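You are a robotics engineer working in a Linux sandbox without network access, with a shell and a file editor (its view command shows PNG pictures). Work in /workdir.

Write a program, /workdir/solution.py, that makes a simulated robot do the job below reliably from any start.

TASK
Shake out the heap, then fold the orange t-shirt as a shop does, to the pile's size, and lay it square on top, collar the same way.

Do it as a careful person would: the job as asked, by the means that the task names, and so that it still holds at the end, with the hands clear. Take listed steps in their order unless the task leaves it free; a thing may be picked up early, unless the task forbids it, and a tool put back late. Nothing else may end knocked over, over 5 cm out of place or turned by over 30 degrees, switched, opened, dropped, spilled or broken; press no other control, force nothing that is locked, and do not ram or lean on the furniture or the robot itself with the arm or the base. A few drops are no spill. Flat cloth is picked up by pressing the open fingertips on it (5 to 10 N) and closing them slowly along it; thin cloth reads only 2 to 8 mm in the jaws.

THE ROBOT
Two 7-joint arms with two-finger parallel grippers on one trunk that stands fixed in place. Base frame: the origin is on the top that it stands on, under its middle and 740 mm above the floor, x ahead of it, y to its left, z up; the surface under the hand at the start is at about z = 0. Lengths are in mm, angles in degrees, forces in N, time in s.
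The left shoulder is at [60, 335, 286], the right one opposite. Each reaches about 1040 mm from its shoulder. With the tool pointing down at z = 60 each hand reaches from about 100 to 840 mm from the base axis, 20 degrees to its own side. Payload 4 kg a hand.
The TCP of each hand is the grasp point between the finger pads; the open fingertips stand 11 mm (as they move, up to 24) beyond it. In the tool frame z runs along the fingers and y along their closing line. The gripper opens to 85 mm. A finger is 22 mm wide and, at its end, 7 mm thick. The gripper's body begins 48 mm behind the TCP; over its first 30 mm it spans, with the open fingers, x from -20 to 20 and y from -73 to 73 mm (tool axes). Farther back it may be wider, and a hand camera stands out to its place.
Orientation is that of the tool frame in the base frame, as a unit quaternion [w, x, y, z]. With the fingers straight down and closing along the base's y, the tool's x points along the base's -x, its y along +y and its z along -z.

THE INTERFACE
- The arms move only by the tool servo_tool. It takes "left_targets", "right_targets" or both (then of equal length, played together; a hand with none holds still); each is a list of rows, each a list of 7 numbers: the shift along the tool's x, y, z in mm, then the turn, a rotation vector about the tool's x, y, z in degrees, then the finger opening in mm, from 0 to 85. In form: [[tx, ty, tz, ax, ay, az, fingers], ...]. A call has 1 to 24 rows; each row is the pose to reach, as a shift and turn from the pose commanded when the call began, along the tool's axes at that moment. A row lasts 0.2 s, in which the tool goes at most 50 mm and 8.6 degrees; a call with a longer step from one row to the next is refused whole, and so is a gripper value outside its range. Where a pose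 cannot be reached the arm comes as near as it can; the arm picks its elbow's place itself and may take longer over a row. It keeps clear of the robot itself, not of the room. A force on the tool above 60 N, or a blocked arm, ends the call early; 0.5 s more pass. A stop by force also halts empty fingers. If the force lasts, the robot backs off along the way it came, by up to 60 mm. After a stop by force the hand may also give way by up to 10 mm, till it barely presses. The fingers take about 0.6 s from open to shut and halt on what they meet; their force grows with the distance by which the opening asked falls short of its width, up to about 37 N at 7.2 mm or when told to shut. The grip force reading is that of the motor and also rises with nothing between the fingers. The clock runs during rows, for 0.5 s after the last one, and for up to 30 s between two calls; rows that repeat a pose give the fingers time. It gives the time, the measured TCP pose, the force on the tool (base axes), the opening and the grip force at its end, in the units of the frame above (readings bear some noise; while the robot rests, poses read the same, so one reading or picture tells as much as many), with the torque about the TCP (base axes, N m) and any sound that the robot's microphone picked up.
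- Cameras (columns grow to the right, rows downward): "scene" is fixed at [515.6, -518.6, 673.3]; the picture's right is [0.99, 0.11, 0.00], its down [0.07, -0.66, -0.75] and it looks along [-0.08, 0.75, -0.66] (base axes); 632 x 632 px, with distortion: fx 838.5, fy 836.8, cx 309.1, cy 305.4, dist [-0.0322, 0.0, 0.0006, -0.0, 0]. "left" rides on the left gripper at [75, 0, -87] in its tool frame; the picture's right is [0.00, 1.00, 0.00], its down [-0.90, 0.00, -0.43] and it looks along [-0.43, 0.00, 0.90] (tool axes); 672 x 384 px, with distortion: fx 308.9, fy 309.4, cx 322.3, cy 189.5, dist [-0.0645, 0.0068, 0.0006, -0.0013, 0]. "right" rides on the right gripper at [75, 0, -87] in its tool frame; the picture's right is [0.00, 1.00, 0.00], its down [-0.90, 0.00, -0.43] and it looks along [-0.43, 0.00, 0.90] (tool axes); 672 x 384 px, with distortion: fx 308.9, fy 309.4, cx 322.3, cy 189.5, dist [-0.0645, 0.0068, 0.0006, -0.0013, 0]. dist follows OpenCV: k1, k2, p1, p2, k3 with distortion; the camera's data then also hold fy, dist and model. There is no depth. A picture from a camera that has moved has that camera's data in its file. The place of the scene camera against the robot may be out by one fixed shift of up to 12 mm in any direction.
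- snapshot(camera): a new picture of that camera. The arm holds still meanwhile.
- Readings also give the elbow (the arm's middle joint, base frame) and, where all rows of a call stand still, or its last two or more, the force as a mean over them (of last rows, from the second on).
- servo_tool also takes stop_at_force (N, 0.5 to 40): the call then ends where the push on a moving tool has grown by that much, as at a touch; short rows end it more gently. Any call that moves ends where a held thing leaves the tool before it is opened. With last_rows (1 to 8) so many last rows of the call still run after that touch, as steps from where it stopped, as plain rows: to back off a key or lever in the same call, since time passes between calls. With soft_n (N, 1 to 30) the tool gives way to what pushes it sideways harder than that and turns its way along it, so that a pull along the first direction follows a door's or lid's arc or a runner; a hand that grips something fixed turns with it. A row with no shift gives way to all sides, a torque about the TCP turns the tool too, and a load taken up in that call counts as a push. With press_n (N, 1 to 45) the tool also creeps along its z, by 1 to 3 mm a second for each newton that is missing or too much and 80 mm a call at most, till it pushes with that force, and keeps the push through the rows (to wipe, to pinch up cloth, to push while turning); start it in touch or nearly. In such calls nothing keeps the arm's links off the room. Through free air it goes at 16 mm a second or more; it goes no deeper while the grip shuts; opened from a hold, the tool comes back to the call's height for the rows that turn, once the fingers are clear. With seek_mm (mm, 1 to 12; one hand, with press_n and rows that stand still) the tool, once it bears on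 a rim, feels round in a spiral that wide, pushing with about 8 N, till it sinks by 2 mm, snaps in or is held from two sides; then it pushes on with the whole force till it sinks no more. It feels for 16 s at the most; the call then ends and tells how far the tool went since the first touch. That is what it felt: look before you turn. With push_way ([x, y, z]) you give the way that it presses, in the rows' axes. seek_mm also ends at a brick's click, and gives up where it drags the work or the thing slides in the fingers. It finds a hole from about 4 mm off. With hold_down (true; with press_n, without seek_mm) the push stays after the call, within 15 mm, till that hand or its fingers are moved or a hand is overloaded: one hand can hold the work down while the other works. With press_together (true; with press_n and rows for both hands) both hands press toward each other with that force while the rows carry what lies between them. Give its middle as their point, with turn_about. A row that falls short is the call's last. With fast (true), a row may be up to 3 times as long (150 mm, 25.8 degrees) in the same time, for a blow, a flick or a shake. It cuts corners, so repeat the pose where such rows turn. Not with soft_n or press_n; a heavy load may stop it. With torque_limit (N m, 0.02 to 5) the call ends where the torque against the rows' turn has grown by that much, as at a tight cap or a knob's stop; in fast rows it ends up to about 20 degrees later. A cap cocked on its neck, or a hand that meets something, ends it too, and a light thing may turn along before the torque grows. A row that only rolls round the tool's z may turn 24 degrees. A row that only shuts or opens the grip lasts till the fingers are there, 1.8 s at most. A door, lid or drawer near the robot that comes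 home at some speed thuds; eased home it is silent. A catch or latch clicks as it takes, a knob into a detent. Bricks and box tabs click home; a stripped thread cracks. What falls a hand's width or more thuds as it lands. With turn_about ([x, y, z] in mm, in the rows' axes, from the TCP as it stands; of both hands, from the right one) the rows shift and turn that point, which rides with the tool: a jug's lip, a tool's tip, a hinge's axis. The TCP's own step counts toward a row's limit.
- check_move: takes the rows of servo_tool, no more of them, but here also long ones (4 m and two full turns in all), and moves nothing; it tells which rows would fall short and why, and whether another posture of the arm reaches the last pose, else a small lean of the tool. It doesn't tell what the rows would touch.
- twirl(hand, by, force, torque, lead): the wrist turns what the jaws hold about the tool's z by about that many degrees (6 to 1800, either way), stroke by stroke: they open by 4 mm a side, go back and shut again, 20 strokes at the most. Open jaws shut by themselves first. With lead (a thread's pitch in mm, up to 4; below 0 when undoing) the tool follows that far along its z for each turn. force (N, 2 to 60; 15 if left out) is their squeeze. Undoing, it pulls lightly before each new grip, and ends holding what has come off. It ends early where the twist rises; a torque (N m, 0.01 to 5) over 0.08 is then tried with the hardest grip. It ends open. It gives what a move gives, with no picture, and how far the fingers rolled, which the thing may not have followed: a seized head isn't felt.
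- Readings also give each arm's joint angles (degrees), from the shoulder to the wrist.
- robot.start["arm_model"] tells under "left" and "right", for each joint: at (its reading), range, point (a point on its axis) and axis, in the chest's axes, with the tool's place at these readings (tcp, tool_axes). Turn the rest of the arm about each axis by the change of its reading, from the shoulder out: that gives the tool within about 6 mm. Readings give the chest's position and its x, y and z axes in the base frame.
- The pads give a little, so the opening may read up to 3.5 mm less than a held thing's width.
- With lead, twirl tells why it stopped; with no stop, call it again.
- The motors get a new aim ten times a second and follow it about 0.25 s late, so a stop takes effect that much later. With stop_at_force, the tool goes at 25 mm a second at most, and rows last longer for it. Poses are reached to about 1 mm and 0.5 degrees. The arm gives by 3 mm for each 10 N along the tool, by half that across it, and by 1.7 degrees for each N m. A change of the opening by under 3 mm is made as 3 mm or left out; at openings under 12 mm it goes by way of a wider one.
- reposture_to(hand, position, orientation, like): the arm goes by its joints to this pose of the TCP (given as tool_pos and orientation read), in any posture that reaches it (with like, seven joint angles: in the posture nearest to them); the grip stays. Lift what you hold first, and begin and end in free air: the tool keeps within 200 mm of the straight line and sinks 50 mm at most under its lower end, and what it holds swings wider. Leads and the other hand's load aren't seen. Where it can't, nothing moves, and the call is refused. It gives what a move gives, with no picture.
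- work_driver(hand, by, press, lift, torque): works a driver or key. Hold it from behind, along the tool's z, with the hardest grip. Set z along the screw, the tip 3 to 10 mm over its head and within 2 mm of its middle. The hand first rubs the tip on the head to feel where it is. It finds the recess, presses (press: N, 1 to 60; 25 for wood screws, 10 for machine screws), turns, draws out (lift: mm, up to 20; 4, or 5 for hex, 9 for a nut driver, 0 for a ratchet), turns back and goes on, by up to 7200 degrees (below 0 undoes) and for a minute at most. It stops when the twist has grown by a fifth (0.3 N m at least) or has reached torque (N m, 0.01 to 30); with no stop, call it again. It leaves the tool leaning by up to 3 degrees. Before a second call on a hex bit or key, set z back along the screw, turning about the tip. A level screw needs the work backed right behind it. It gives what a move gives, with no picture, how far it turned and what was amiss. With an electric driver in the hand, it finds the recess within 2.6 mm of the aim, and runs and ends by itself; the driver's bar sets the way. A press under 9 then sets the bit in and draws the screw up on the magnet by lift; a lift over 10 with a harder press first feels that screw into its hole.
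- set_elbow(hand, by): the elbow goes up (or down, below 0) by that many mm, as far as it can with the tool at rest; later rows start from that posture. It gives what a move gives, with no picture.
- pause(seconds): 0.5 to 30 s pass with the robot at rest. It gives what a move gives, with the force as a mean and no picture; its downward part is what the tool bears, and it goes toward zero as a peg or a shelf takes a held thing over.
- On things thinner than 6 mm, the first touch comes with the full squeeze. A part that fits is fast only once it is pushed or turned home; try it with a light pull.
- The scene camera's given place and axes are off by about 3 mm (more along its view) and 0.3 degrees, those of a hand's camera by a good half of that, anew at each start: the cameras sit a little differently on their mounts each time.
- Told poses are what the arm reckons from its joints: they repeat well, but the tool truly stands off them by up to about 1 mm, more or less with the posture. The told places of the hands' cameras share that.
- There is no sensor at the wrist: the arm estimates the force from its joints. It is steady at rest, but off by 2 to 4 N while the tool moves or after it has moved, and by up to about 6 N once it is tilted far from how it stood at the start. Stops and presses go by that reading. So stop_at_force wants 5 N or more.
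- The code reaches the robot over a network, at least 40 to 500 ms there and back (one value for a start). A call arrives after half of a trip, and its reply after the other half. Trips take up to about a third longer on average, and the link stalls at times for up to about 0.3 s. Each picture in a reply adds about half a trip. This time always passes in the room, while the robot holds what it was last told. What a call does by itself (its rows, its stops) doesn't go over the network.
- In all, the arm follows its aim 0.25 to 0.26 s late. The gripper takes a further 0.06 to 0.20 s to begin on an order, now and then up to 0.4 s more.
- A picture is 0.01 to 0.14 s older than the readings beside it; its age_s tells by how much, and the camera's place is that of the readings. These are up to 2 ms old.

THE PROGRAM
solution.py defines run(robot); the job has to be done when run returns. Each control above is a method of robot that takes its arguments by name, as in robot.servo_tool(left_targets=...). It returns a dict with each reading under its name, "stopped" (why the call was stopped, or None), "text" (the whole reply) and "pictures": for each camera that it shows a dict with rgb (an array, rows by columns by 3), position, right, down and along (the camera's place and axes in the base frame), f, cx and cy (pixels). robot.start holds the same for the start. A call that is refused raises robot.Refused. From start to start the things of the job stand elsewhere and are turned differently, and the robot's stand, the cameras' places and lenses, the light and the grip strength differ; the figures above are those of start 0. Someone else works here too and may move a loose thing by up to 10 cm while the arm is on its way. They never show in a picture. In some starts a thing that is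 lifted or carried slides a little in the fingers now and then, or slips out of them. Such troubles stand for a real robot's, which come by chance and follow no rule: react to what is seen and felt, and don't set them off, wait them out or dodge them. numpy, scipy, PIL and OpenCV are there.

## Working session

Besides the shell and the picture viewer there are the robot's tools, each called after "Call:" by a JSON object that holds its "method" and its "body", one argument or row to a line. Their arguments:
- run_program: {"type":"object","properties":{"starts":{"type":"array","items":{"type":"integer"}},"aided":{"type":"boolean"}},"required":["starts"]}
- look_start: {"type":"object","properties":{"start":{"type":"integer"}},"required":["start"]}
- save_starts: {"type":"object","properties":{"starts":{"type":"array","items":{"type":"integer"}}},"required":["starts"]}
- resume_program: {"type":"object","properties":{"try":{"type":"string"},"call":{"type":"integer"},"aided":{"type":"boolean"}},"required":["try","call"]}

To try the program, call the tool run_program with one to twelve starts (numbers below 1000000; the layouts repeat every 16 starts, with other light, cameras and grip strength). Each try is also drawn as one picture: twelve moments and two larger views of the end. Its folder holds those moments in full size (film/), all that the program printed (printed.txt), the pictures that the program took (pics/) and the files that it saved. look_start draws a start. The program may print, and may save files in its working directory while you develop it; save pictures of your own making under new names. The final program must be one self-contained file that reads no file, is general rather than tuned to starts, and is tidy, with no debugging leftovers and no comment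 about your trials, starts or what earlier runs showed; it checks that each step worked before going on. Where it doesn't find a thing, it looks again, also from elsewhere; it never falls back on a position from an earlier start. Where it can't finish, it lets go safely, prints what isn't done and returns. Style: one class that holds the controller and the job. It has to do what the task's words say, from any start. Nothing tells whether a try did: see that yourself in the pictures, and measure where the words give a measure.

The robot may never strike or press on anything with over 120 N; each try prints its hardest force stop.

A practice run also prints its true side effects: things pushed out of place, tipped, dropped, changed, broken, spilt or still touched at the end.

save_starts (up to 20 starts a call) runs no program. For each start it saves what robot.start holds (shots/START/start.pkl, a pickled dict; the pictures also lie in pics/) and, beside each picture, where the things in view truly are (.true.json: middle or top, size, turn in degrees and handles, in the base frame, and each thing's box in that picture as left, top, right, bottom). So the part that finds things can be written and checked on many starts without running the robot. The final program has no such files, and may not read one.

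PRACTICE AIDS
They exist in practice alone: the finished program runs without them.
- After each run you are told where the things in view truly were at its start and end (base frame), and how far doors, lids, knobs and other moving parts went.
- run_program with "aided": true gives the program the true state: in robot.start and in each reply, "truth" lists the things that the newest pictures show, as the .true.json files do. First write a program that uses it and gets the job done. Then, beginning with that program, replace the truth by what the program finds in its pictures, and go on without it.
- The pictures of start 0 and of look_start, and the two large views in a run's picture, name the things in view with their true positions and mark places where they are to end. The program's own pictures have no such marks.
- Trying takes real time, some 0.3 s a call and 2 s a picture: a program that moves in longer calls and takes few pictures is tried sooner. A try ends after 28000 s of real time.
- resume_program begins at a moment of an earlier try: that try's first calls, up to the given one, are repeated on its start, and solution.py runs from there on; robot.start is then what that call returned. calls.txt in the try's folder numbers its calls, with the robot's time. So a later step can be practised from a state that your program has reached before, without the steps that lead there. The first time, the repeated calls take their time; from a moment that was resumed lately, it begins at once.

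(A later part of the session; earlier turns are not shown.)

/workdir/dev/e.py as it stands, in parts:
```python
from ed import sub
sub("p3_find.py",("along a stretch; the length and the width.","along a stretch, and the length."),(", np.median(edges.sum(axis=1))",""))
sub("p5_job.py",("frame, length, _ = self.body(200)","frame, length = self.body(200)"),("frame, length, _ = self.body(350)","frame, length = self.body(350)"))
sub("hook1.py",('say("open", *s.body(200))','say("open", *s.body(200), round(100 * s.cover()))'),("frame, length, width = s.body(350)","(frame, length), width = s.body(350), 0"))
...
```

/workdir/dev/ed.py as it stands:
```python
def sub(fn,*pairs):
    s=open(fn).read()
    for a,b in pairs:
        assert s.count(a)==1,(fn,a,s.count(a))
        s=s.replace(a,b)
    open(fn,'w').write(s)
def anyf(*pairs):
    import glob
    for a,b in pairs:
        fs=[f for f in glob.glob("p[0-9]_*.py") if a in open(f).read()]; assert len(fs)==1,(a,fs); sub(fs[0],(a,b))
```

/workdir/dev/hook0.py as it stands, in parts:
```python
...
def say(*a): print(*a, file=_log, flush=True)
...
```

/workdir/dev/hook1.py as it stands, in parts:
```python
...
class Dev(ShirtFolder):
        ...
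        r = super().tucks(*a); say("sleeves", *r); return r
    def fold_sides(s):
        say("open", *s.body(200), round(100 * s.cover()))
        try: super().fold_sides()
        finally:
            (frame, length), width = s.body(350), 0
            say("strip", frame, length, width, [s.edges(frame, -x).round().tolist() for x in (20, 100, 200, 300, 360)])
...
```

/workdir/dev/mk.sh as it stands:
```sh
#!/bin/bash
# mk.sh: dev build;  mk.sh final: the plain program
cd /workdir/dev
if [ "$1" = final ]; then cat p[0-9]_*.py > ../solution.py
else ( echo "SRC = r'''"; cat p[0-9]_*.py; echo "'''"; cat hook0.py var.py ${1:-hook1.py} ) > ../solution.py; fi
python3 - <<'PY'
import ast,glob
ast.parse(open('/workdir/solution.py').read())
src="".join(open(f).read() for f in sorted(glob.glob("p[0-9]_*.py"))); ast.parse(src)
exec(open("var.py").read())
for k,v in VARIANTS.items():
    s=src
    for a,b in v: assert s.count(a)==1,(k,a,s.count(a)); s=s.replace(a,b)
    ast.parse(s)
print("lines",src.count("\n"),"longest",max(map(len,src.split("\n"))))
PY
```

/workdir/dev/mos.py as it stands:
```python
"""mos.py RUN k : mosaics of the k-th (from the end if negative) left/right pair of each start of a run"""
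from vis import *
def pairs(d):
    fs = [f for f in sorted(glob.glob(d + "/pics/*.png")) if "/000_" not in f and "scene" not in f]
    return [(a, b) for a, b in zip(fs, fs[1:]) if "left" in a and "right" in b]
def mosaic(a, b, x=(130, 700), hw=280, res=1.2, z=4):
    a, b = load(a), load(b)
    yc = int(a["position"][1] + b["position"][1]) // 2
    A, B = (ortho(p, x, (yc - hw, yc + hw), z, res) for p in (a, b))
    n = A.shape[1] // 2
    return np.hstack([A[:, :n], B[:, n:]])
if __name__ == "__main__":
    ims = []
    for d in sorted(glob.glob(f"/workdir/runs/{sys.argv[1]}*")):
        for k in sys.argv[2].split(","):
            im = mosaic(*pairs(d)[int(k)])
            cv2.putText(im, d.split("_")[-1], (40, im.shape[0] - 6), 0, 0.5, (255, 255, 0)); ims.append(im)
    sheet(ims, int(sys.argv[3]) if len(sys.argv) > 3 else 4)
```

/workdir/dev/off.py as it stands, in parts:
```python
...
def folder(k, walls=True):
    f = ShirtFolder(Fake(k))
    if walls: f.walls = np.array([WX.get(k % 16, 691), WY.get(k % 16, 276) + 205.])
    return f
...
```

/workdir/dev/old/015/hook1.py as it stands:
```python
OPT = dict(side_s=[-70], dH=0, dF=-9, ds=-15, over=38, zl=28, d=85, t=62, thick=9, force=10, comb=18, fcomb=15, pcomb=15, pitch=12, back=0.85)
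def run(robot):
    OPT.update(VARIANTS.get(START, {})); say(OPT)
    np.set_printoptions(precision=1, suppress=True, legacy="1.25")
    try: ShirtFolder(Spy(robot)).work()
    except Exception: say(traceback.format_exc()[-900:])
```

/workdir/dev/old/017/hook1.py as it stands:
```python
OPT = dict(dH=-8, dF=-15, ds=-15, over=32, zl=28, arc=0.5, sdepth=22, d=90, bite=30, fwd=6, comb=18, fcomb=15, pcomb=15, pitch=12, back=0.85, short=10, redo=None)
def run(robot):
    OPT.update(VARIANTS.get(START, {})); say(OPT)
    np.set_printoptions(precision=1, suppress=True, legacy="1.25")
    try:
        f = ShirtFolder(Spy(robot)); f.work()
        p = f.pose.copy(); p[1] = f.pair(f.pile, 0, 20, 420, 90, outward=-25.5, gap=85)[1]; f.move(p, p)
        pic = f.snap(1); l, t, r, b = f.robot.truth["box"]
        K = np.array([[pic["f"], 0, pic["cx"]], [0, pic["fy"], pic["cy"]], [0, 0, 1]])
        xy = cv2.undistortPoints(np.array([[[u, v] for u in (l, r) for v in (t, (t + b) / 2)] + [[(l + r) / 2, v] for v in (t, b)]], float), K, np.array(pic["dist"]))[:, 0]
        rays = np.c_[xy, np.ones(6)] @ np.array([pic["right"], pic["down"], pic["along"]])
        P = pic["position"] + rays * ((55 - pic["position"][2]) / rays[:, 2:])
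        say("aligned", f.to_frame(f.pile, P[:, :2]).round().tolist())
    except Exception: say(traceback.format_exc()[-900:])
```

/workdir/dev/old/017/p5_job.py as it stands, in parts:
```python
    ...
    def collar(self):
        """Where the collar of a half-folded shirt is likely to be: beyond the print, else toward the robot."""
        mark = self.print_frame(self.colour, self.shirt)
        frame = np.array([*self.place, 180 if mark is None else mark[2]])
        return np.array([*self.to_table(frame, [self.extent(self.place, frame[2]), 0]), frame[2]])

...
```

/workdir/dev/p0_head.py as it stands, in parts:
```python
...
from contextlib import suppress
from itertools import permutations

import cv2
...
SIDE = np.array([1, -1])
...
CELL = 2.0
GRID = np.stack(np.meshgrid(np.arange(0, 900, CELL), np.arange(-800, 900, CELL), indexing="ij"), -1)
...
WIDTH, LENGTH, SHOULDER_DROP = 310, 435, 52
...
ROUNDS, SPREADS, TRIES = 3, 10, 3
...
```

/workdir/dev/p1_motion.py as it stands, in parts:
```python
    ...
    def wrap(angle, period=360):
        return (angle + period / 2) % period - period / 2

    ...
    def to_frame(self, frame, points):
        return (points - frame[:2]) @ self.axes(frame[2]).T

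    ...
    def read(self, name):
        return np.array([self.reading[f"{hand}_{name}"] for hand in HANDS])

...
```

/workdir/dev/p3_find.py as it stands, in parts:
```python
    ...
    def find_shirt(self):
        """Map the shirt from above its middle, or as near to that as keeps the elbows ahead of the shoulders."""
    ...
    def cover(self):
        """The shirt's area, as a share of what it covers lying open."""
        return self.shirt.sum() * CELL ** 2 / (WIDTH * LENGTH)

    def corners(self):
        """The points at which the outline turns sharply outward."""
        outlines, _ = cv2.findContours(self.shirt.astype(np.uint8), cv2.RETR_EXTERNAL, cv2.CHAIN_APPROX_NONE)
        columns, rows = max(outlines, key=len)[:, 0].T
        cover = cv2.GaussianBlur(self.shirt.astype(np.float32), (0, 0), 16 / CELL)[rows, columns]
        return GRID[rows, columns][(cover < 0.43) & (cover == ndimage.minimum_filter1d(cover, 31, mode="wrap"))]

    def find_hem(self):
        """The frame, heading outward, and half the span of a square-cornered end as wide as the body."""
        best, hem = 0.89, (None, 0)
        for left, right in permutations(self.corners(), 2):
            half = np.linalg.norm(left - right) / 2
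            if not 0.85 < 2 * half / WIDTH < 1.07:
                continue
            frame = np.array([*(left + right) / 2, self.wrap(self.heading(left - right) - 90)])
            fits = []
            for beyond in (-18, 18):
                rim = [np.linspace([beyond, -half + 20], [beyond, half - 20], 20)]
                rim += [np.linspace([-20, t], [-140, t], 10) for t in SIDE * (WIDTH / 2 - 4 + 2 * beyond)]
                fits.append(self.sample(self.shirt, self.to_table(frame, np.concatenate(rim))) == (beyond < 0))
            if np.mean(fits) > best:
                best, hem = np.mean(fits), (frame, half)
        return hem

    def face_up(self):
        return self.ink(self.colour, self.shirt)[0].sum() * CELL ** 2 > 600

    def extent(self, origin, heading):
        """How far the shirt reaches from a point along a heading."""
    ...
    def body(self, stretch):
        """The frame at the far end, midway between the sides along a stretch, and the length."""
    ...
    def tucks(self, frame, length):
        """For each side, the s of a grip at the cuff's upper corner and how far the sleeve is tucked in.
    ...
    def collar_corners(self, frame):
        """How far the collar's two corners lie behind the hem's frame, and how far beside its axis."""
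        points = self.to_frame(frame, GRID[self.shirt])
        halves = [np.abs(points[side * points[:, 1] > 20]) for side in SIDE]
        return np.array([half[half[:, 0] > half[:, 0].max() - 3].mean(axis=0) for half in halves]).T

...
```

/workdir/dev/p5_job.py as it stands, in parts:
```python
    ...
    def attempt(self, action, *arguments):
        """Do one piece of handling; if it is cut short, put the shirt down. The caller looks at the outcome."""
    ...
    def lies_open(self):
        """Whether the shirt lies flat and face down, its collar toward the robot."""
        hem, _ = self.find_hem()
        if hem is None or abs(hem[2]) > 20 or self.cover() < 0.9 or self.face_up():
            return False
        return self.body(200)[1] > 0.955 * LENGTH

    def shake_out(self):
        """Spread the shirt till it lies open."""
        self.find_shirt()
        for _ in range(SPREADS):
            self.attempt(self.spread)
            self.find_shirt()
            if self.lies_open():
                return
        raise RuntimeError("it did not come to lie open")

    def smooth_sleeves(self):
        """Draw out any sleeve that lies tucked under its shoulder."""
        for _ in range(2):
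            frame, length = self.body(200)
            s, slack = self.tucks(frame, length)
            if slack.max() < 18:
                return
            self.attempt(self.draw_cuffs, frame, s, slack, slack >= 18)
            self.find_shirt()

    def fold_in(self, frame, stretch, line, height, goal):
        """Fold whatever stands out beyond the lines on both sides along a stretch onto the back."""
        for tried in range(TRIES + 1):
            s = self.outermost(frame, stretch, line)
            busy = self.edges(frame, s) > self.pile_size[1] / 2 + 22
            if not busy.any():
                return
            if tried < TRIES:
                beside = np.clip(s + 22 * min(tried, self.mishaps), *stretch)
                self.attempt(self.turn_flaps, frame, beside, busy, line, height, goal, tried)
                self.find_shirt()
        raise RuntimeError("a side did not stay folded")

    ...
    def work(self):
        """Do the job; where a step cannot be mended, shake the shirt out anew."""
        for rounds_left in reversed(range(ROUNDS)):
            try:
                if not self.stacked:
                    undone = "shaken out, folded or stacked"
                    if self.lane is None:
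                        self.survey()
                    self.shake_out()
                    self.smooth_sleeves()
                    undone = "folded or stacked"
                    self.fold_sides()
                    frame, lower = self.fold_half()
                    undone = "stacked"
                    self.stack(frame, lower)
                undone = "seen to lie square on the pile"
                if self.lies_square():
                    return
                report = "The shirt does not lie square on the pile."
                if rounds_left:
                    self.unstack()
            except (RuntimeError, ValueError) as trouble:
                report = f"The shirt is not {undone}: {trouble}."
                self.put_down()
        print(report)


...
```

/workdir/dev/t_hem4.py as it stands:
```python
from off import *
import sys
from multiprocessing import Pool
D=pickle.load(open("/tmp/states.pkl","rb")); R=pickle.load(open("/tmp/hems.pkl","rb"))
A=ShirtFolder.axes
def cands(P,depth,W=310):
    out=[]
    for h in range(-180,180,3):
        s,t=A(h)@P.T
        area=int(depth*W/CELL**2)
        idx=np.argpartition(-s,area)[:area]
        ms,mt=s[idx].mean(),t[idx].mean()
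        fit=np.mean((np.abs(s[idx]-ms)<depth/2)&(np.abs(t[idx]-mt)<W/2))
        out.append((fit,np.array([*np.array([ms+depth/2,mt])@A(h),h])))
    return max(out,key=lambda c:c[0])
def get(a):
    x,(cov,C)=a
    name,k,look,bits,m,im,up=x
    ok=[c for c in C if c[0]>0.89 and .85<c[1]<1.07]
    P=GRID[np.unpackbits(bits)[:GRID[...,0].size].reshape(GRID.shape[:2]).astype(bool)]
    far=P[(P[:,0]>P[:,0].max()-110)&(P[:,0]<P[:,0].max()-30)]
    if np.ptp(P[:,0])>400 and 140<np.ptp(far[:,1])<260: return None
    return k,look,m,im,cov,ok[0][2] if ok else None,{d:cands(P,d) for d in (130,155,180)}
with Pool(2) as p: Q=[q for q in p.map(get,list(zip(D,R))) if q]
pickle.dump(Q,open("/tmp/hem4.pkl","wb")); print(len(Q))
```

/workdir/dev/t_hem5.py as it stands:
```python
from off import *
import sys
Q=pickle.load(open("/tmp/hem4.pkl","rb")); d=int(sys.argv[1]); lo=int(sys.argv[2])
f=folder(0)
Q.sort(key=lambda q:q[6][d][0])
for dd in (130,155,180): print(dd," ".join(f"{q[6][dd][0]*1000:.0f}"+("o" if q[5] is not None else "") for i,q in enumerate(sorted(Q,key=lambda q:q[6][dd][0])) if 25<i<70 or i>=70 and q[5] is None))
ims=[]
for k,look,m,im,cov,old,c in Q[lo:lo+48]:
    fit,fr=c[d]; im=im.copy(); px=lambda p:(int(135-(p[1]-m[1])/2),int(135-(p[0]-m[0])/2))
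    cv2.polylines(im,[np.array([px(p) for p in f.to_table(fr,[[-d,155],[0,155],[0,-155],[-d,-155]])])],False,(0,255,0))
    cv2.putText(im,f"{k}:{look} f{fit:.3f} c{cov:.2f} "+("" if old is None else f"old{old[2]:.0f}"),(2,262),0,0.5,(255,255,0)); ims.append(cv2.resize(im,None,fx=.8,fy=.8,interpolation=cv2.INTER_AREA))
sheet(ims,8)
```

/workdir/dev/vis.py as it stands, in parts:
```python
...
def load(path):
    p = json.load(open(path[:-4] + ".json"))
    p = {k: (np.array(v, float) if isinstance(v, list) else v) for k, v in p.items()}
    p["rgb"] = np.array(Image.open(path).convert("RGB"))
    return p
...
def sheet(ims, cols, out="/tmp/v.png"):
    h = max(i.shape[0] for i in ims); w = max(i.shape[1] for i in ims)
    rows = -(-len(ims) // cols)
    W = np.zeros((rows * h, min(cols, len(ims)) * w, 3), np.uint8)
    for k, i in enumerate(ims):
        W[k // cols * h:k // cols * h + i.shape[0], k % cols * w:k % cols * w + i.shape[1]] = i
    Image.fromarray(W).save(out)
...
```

View /tmp/v.png

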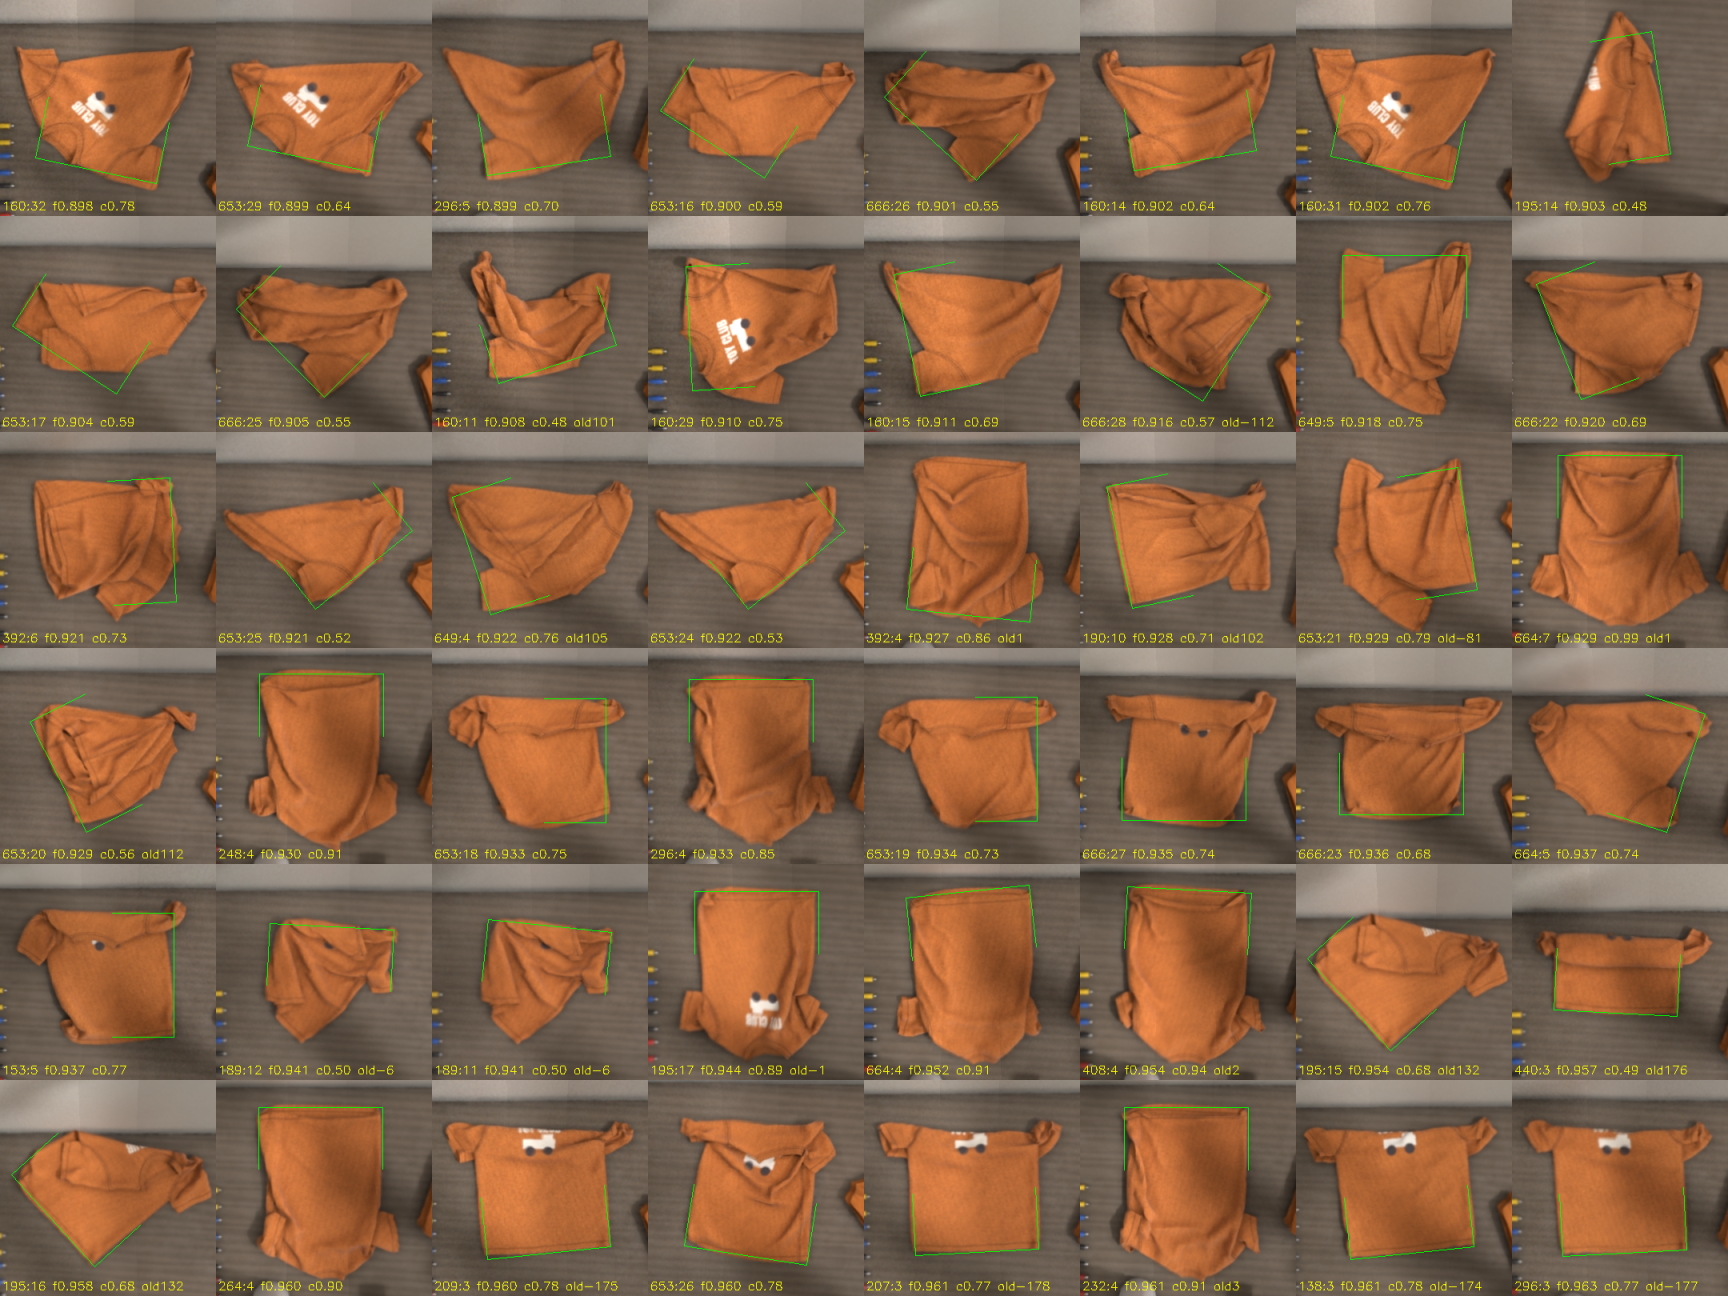

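```bash
cd /workdir/dev; python3 - <<'E'
s=open("t_hem4.py").read()
a=s.index("        fit=np.mean"); b=s.index("    return max(out")
s=s[:a]+'''        w=np.clip(np.sqrt(12)*t[idx].std(),0.88*W,1.02*W); dp=depth*W/w
        fit=np.mean((np.abs(s[idx]-ms)<dp/2)&(np.abs(t[idx]-mt)<w/2))+0.02*np.cos(np.radians(h))**2
        out.append((fit,np.array([*np.array([ms+dp/2,mt])@A(h),h])))
'''+s[b:]
s=s.replace("(130,155,180)","(110,130,155)")
open("t_hem4.py","w").write(s)
E
sed -i 's/(130,155,180)/(110,130,155)/' t_hem5.py; python3 t_hem4.py; python3 t_hem5.py 130 38
```

```text
412
110 926 927 927 927 927 927 928 928 929 929 930 932 932 934 936 936o 937 938 938 939 942o 945o 949o 949o 958 958 964 971o 971o 972 975 980 982 982 982o 984o 987o 987o 988 988o 988 988o 989o 989o 990 991 996 996 996
130 922 922 923 924 924 925 926 926 927 927o 927o 927 927 928 928 928 928 930 932 933o 936o 940 941 944 944 947o 953o 958 967o 975 978 978 981o 982o 984 984 986 987o 989o 990o 990 990o 990o 990o 992 993 994 999 999
155 912 915 916 916 918 919 919 920 921 922 922 922 923 923 925 925o 926 926 927 930 930 931 933 936 936o 938o 941o 944 955o 972o 974 977 977o 980 981o 982o 983 984o 986 989 991o 991o 991o 991 994 996 1001 1001 1006
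```

View /tmp/v.png

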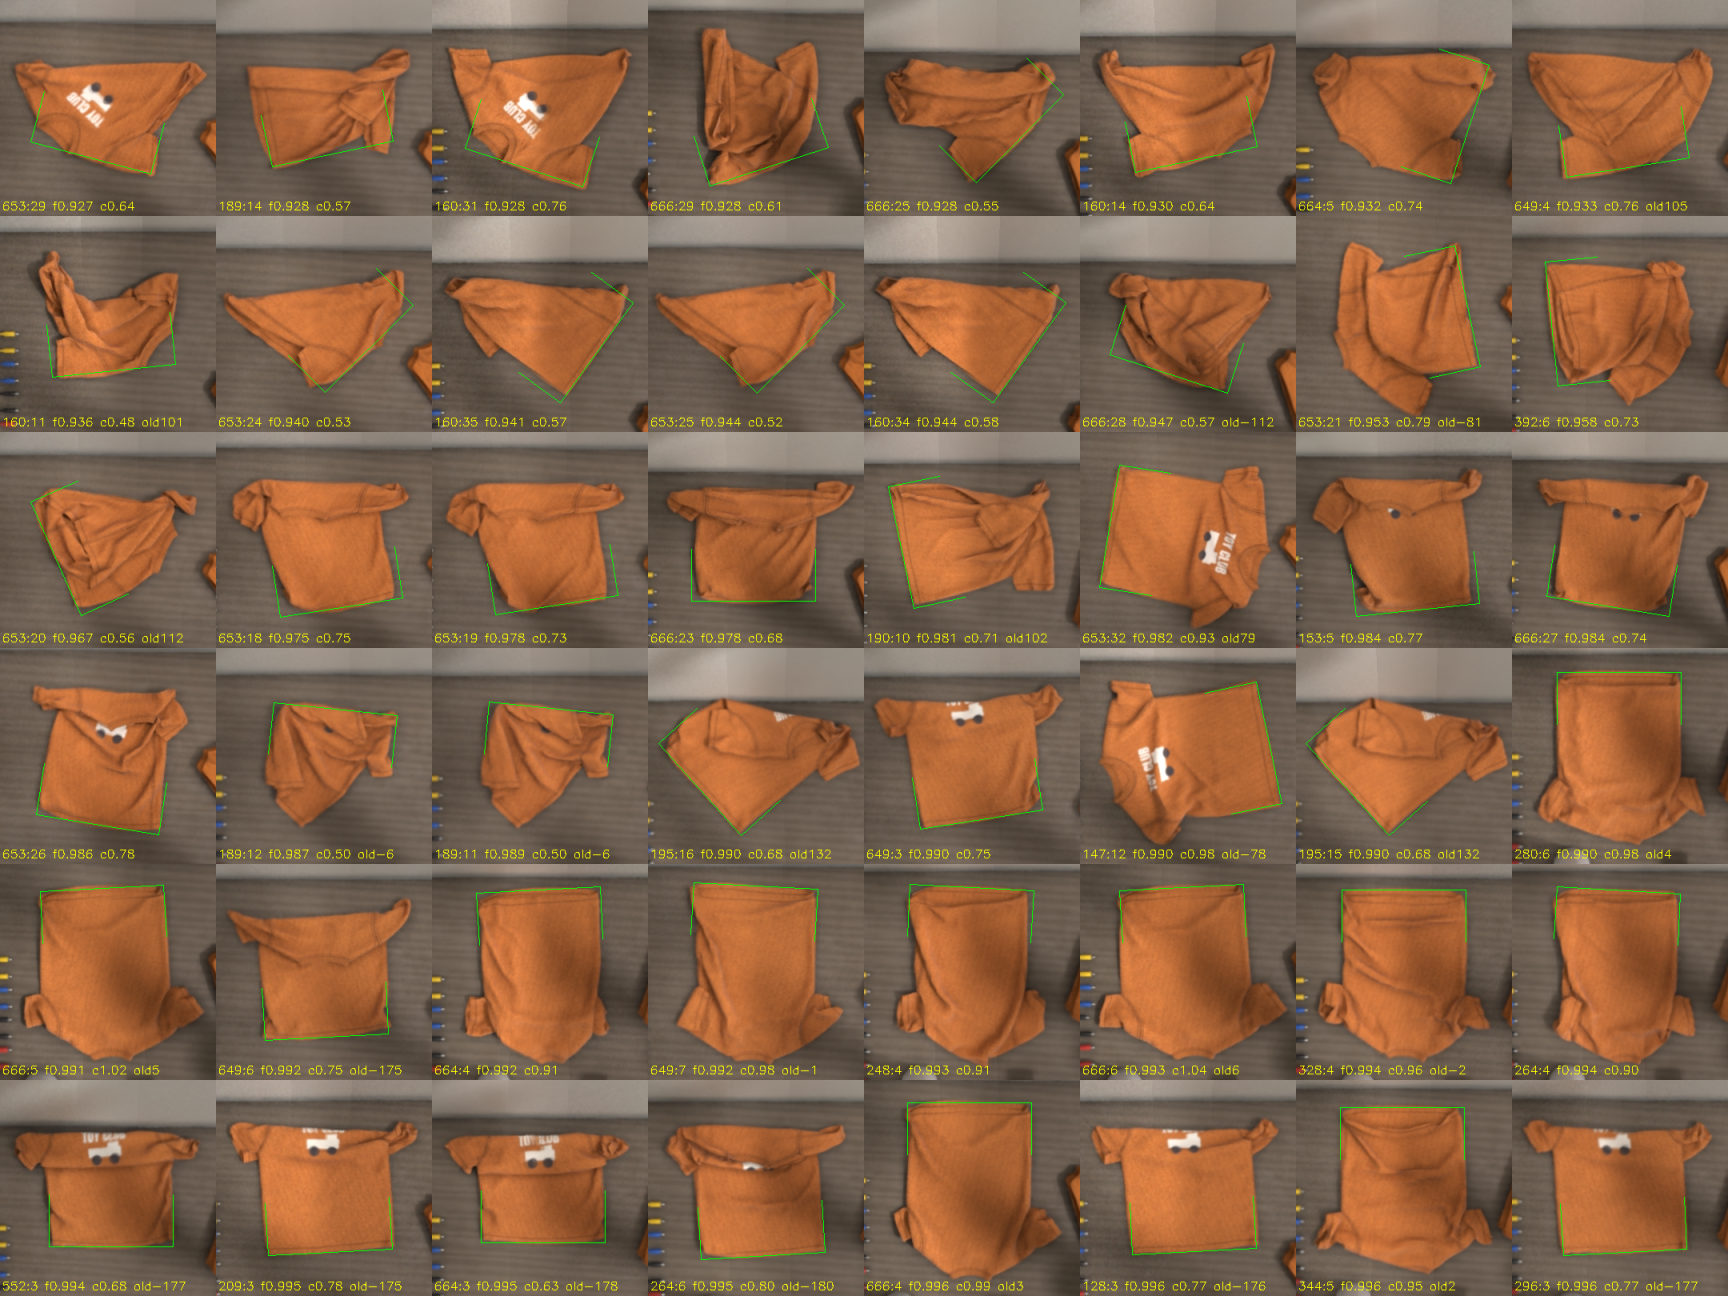

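```bash
cd /workdir/dev; cp -r . /tmp/dev_backup_041 2>/dev/null; python3 - <<'E'
from ed import anyf
s=open("p3_find.py").read()
a=s.index("    def corners(self):"); b=s.index("    def face_up(self):")
new='''    def find_hem(self):
        """The frame, heading outward, and half the span of an end that fills a rectangle as wide as the body.

        An end that faces along the lane is preferred, as the shirt is laid that way.
        """
        points, area = GRID[self.shirt], 130 * WIDTH
        best, hem = 0.95, (None, 0)
        for heading in range(-180, 180, 3):
            axes = self.axes(heading)
            end = points[np.argsort(points @ axes[0])[-int(area / CELL ** 2):]]
            s, t = axes @ (end - end.mean(axis=0)).T
            width = np.clip(np.sqrt(12) * t.std(), 0.88 * WIDTH, 1.02 * WIDTH)
            inside = (np.abs(s) < area / width / 2) & (np.abs(t) < width / 2)
            score = inside.sum() * CELL ** 2 / area + 0.02 * axes[0, X] ** 2
            if score > best:
                left, right = (end[np.argmax(s + side * t)] for side in SIDE)
                frame = np.array([*(left + right) / 2, self.wrap(self.heading(left - right) - 90)])
                best, hem = score, (frame, np.linalg.norm(left - right) / 2)
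        return hem

'''
open("p3_find.py","w").write(s[:a]+new+s[b:])
anyf(("from itertools import permutations\n",""))
E
cat > t_hem6.py <<'E'
from off import *
import time
from multiprocessing import Pool
D=pickle.load(open("/tmp/states.pkl","rb")); R=pickle.load(open("/tmp/hems.pkl","rb"))
def get(a):
    x,(cov,C)=a
    name,k,look,bits,m,im,up=x
    ok=[c for c in C if c[0]>0.89 and .85<c[1]<1.07]
    f=folder(k); f.place=m; f.shirt=np.unpackbits(bits)[:f.shirt.size].reshape(f.shirt.shape).astype(bool); f.face_up=lambda: up
    t0=time.time(); hem,half=f.find_hem(); dt=time.time()-t0
    op=None
    if hem is not None and cov>.85 and abs(hem[2])<20 and not up:
        fr,ln=f.body(200); op=(ln,f.collar_corners(fr)[0],f.tucks(fr,ln)[1])
    return name,k,look,cov,(ok[0][2],ok[0][1]*WIDTH/2) if ok else None,(hem,half),dt,op,im
with Pool(2) as p: Q=p.map(get,list(zip(D,R)))
pickle.dump(Q,open("/tmp/hem6.pkl","wb"))
f=folder(0); d=[]
for name,k,look,cov,old,(hem,half),dt,op,im in Q:
    if old is not None and hem is not None:
        e=[*f.to_frame(old[0],hem[:2]),f.wrap(hem[2]-old[0][2]),half-old[1]]
        if abs(hem[2])>60: d.append(e)
        if max(np.abs(e))>12 or abs(e[2])>5: print(k,look,np.round(e),round(hem[2]))
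    elif (old is None)!=(hem is None): print("  changed",k,look,round(cov,2),"new" if old is None else "lost",None if hem is None else (round(hem[2]),round(half)))
print(len(d),np.mean(d,0).round(1),np.std(d,0).round(1),np.mean([q[6] for q in Q]))
E
time python3 t_hem6.py
```

```text
  changed 152 5 0.75 new (158, 128)
  changed 153 5 0.77 new (-175, 127)
  changed 160 11 0.48 lost None
  changed 160 36 0.52 lost None
  changed 160 37 0.51 lost None
  changed 162 5 0.76 new (148, 138)
185 5 [  9. -11.  -5.  -6.] -2
  changed 190 9 0.51 lost None
  changed 200 5 0.76 new (157, 130)
  changed 248 4 0.91 new (2, 138)
  changed 264 4 0.9 new (2, 146)
  changed 280 5 0.96 new (3, 147)
  changed 296 4 0.85 new (4, 144)
  changed 392 6 0.73 new (102, 145)
  changed 536 6 0.78 new (155, 150)
  changed 552 7 0.76 new (155, 152)
  changed 649 3 0.75 new (-166, 146)
  changed 649 4 0.76 lost None
  changed 653 18 0.75 new (-174, 124)
  changed 653 19 0.73 new (-174, 117)
  changed 653 26 0.78 new (169, 152)
  changed 664 4 0.91 new (6, 146)
  changed 666 23 0.68 new (-177, 141)
  changed 666 27 0.74 new (175, 136)
  changed 666 28 0.57 lost None
  changed 696 7 0.76 new (156, 124)
161 [-1.4  0.3  0.1  1.5] [1.7 1.8 0.6 1.7] 0.1586484876447173
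real	1m31.268s
user	2m48.874s
sys	0m2.053s
```

```bash
cd /workdir/dev; cat > t_hem7.py <<'E'
from off import *
Q=pickle.load(open("/tmp/hem6.pkl","rb"))
ims=[]
def add(q,t):
    im=q[-1].copy(); cv2.putText(im,f"{q[1]}:{q[2]} "+t,(2,262),0,0.5,(255,255,0)); ims.append(im)
for q in Q:
    if (q[1],q[2]) in ((160,36),(190,9)): add(q,"lost")
fin=[q for q,n in zip(Q,Q[1:]) if q[7] and n[0]==q[0] and not n[7] and 0.7<n[3]<0.83 and (n[4] is None)]
print(len(fin),np.percentile([q[3] for q in fin],[0,1,2,5,10,50]).round(3),np.percentile([np.ptp(q[7][1]) for q in fin],[50,75,90,95,98,100]).round())
for q in sorted(fin,key=lambda q:q[3])[:8]+sorted(fin,key=lambda q:-np.ptp(q[7][1]))[:11]: add(q,f"c{q[3]:.2f} d{np.ptp(q[7][1]):.0f} L{q[7][0]:.0f}")
sheet(ims,7)
E
python3 t_hem7.py
```

```text
114 [0.85  0.905 0.918 0.956 0.967 1.017] [ 4.  6. 13. 16. 19. 21.]
```

View /tmp/v.png

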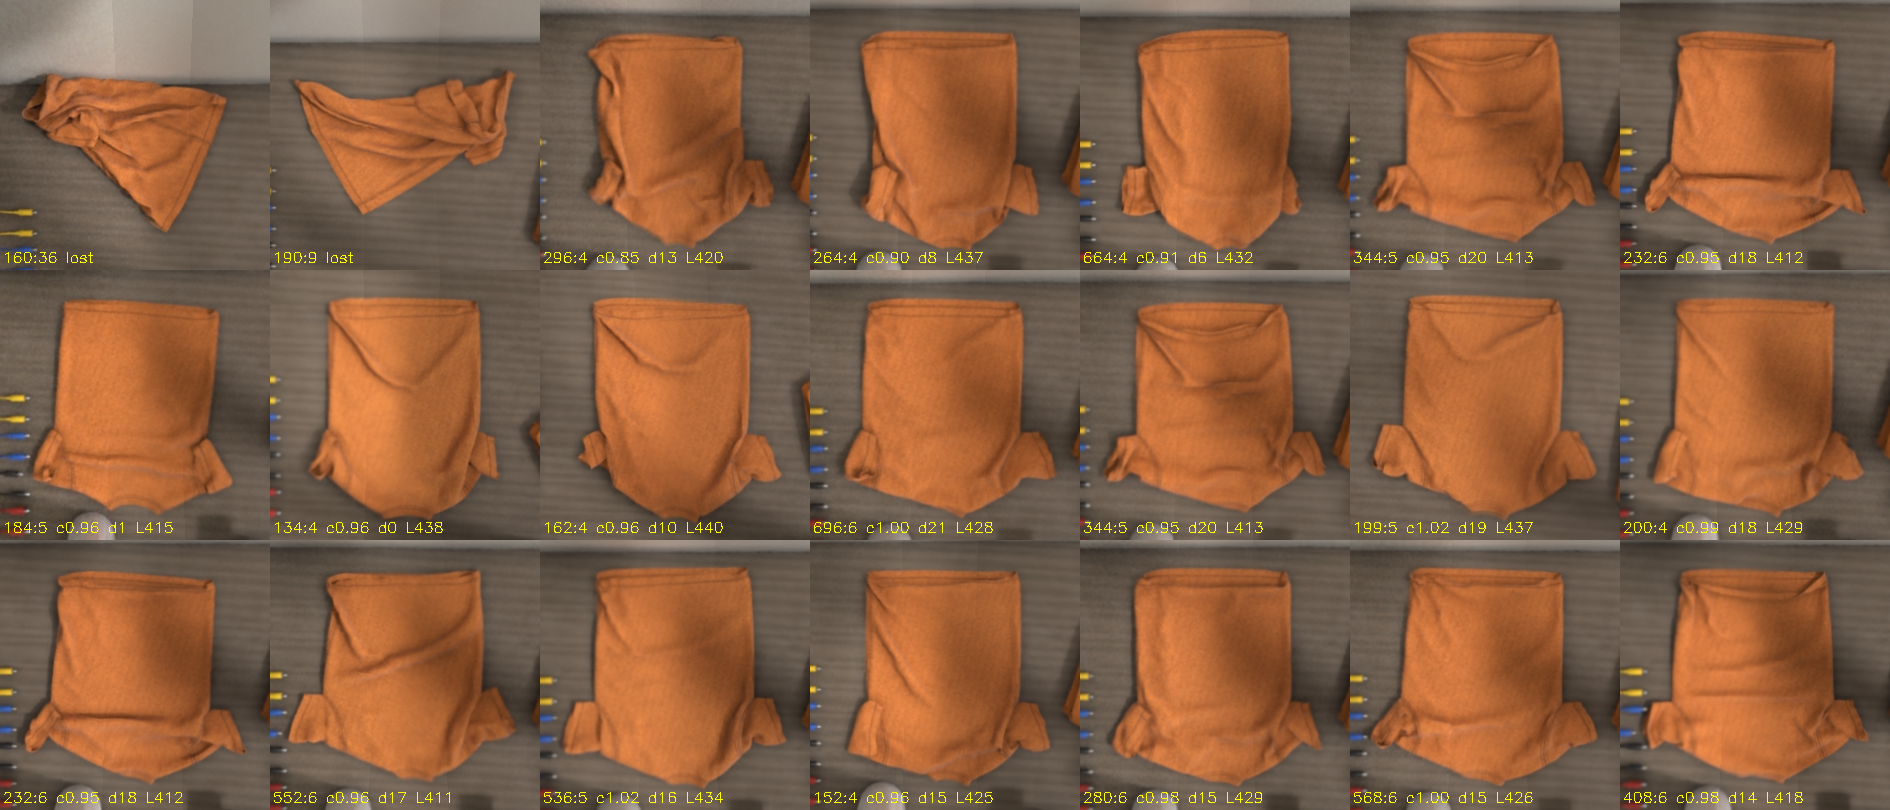

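```bash
cd /workdir/dev; python3 - <<'E'
s=open("p5_job.py").read()
a=s.index("    def shake_out(self):"); b=s.index("    def smooth_sleeves(self):"); c=s.index("    def fold_in(")
smooth='''    def lies_smooth(self):
        """Whether the shirt lies open with nothing tucked under, not even a corner of its collar."""
        if not self.lies_open() or self.cover() < 0.94:
            return False
        behind, _ = self.collar_corners(self.body(200)[0])
        return np.ptp(behind) < 16

'''
shake='''    def shake_out(self):
        """Spread the shirt till it lies open and smooth."""
        self.find_shirt()
        for _ in range(SPREADS):
            self.attempt(self.spread)
            self.find_shirt()
            if self.lies_open():
                self.smooth_sleeves()
                if self.lies_smooth():
                    return
        raise RuntimeError("it did not come to lie open")

'''
s=s[:a]+smooth+s[b:c]+shake+s[c:]
s=s.replace("                    self.smooth_sleeves()\n                    undone","                    undone")
open("p5_job.py","w").write(s)
E
grep -n smooth_sleeves p5_job.py; Z=1 python3 seq.py 031 392,280 6 "L[2:8]"; grep -v "snap\|truth\|hover" ../runs/031_start392/log.txt | cut -c1-260 | sed -n 22,50p
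```

```text
26:    def smooth_sleeves(self):
43:                self.smooth_sleeves()
#35 [930s t=82.2] servo spread/spread/spread_by_hem n=8 | 380,344,275 F0,0,2 w2.5 E94,417,696 J-63,14,-71,107,14,69,77 | 380,82,275 F0,-2,1 w1.4 E251,-200,638 J36,34,-30,70,16,80,26 
#36 [981s t=84.5] servo spread/spread_by_hem/shake_and_lay n=7 | 300,345,495 F1,-1,0 w2.5 E28,230,693 J-76,-14,-49,78,-11,111,114 | 299,81,495 F-1,0,-1 w1.4 E192,-192,661 J48,27,-31,38,17,114,22 
#37 [1017s t=86.8] servo spread/spread_by_hem/shake_and_lay n=6 | 299,344,520 F0,1,1 w2.5 E30,239,696 J-76,-12,-50,72,-11,114,113 | 297,80,520 F0,0,0 w1.4 E184,-200,666 J48,26,-31,36,17,114,22 
#38 [1112s t=93.3] servo spread/spread_by_hem/shake_and_lay n=24 | 522,345,40 F2,-1,0 w2.5 E322,203,590 J-158,-43,-139,116,-65,32,154 | 522,82,40 F0,0,-1 w1.4 E326,-126,541 J38,53,-14,78,30,44,23 
#39 [1147s t=95.5] servo spread_by_hem/shake_and_lay/let_go n=7 | 534,344,42 F1,-1,-1 w26.3 E313,292,621 J-175,-37,-166,122,-81,10,174 | 539,82,42 F0,0,-1 w25.6 E285,-94,551 J47,51,-3,85,39,34,10  STOP left hand out of reach, approached as far as the arm can: 
Interrupted: left hand out of reach, approached as far as the arm can
#40 [1160s t=96.6] servo attempt/put_down/put_down n=1 | 536,344,43 F0,-1,0 w26.3 E312,290,621 J-175,-37,-165,121,-80,11,173 | 538,83,41 F1,-1,0 w25.6 E279,-89,552 J49,51,-2,86,40,32,8 
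#41 [1178s t=98.5] servo attempt/put_down/put_down n=4 | 534,345,92 F1,-2,2 w30.2 E273,246,639 J-163,-32,-148,120,-65,21,156 | 537,82,91 F-1,0,-1 w29.5 E271,-112,578 J47,46,-5,85,38,38,12 
hem [541.  199.    1.3] 135.03332921912278 False 115632 1
#47 [1199s t=115.7] servo spread/spread_by_ends/pinch n=6 | 311,338,91 F0,1,3 w32.0 E186,358,686 J-10,18,-5,138,-3,26,149 | 263,29,90 F-1,1,0 w31.7 E279,-206,623 J31,37,-42,112,36,41,77 
#48 [1215s t=117.5] servo spread/spread_by_ends/pinch n=5 | 311,339,26 F0,0,2 w32.0 E273,372,646 J-10,31,-5,141,-1,9,148 | 262,29,26 F-1,-1,6 w31.7 E294,-163,593 J37,44,-33,115,44,31,70 
#49 [1272s t=120.1] servo spread/spread_by_ends/pinch n=7 | 310,325,26 F1,0,8 w2.9 E274,387,644 J-13,32,-10,141,-2,9,149 | 265,43,28 F-2,-3,7 w4.0 E293,-163,594 J37,43,-33,115,45,29,69 
#50 [1318s t=121.7] servo spread/spread_by_ends/pinch n=1 | 309,324,36 F1,1,0 w2.9 E260,385,652 J-14,30,-11,141,-2,12,149 | 264,43,38 F0,0,-1 w3.6 E291,-170,599 J36,42,-34,115,44,30,70 
#51 [1402s t=125.2] servo spread/spread/spread_by_ends n=12 | 300,354,465 F2,0,0 w2.9 E-3,316,702 J-17,-9,-9,85,-1,104,148 | 299,74,465 F0,1,0 w3.6 E234,-206,649 J38,31,-54,45,27,113,104 
#52 [1472s t=128.9] servo spread/spread/spread_by_ends n=18 | 301,402,465 F1,-4,0 w2.9 E7,316,703 J-21,-7,-3,84,-1,103,145 | 300,26,464 F1,3,0 w4.0 E218,-260,670 J27,25,-56,55,22,109,107 STOP stopped in row 15 (left hand): the force on the tool changed by as m
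#53 [1486s t=130.0] servo spread/spread_by_ends/shake_and_lay n=2 | 300,392,494 F1,-1,0 w2.9 E10,318,704 J-20,-7,-4,78,0,108,145 | 301,34,495 F0,2,1 w3.6 E223,-239,663 J32,27,-55,45,24,116,108 
#54 [1511s t=132.3] servo spread/spread_by_ends/shake_and_lay n=6 | 299,391,520 F-1,-2,-1 w2.9 E17,322,704 J-17,-6,-4,72,1,113,145 | 298,33,520 F-1,2,-1 w3.6 E208,-243,670 J33,25,-54,43,25,116,108 
#55 [1571s t=137.7] servo spread/spread_by_ends/shake_and_lay n=23 | 512,394,41 F0,-2,1 w2.9 E325,395,607 J-13,40,-6,105,7,34,139 | 512,34,41 F1,3,1 w3.6 E400,-216,507 J20,59,-40,76,40,59,114 
#56 [1588s t=140.2] servo spread_by_ends/shake_and_lay/let_go n=7 | 543,396,104 F0,0,-1 w25.6 E260,396,650 J-17,30,-10,113,8,20,138 | 542,34,105 F-1,-1,-1 w25.6 E345,-209,570 J24,48,-33,84,49,51,103 
hem [289.  249.  174.3] 151.74320413119 False 80780 2
#61 [1599s t=148.8] servo spread/spread_by_ends/pinch n=7 | 287,202,90 F-1,-1,1 w31.7 E199,307,683 J12,20,-24,138,25,25,64 | 530,39,94 F-2,-1,0 w31.7 E418,-326,506 J2,59,-63,90,65,50,99 
#62 [1607s t=150.7] servo spread/spread_by_ends/pinch n=5 | 288,202,25 F0,1,4 w31.7 E255,233,646 J28,31,-5,142,39,7,51 | 530,38,29 F-1,1,2 w31.7 E434,-311,478 J4,64,-57,92,71,44,94 
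#63 [1632s t=153.8] servo spread/spread_by_ends/pinch n=7 | 302,197,26 F-1,1,9 w1.4 E273,271,644 J17,32,-11,141,40,5,56 | 520,46,26 F1,-2,5 w2.5 E444,-319,459 J3,66,-60,89,66,46,101 
#64 [1639s t=154.7] servo spread/spread_by_ends/pinch n=1 | 302,196,36 F0,1,0 w1.4 E266,286,650 J14,30,-16,141,39,8,56 | 518,46,35 F0,1,-2 w2.5 E441,-320,464 J3,66,-61,89,65,48,101 
#65 [1673s t=158.8] servo spread/spread/spread_by_ends n=13 | 300,344,464 F0,1,-1 w1.4 E-3,308,701 J-24,-9,-16,85,-2,103,149 | 301,84,464 F1,-1,0 w2.5 E265,-193,627 J36,37,-70,42,39,117,98 
#66 [1697s t=162.5] servo spread/spread/spread_by_ends n=20 | 299,394,464 F1,-2,-1 w1.4 E5,307,702 J-28,-8,-10,85,-2,103,147 | 301,34,464 F-2,3,-2 w2.5 E261,-251,647 J24,32,-74,53,33,113,99 STOP stopped in row 15 (left hand): the force on the tool changed by a
#67 [1713s t=164.5] servo spread/spread_by_ends/shake_and_lay n=2 | 300,383,495 F0,-1,-1 w1.4 E11,312,703 J-26,-7,-11,78,-1,109,146 | 299,43,495 F0,2,-1 w2.5 E242,-230,652 J31,30,-65,44,31,118,103 
#68 [1732s t=166.8] servo spread/spread_by_ends/shake_and_lay n=6 | 300,382,520 F-1,0,0 w1.4 E19,318,704 J-24,-6,-10,72,0,114,146 | 298,41,520 F-2,1,-1 w2.5 E228,-238,660 J31,28,-64,41,31,118,105 
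#69 [1771s t=172.2] servo spread/spread_by_ends/shake_and_lay n=23 | 511,389,40 F-2,-1,2 w1.4 E324,408,604 J-15,41,-12,105,14,35,133 | 510,43,41 F-1,2,1 w2.5 E416,-227,485 J17,62,-48,74,48,63,109 
```

View /tmp/v.png

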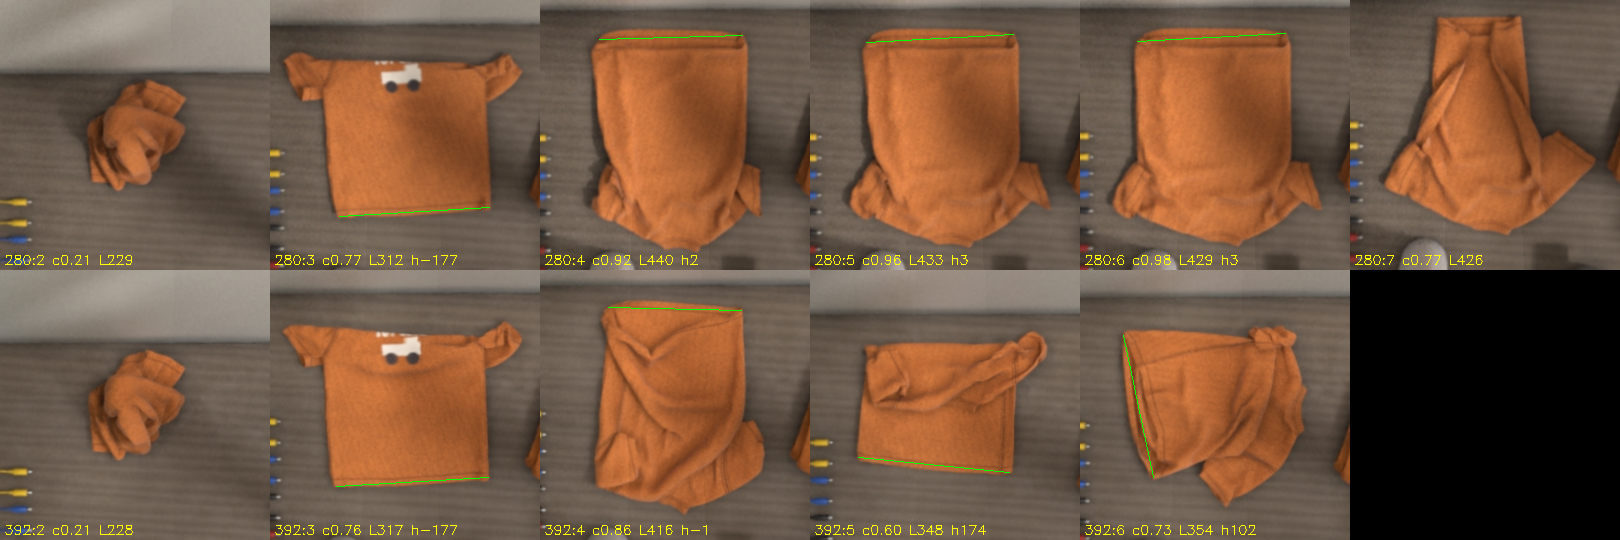

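```bash
cd /workdir/dev; cat > var.py <<'E'
_again = [("if self.lies_smooth():", "if self.lies_smooth() and _ > 1:")]
VARIANTS = {704: _again, 706: _again, 712: _again}
E
python3 - <<'E'
s=open("hook1.py").read()
if "lies_smooth" not in s:
    s=s.replace("    def fold_sides(s):","    def lies_smooth(s):\n        r = super().lies_smooth(); say(\"smooth\", r, s.cover() * 100, s.collar_corners(s.body(200)[0])[0]); return r\n    def fold_sides(s):")
open("hook1.py","w").write(s)
E
bash mk.sh
```

```text
lines 858 longest 115
```

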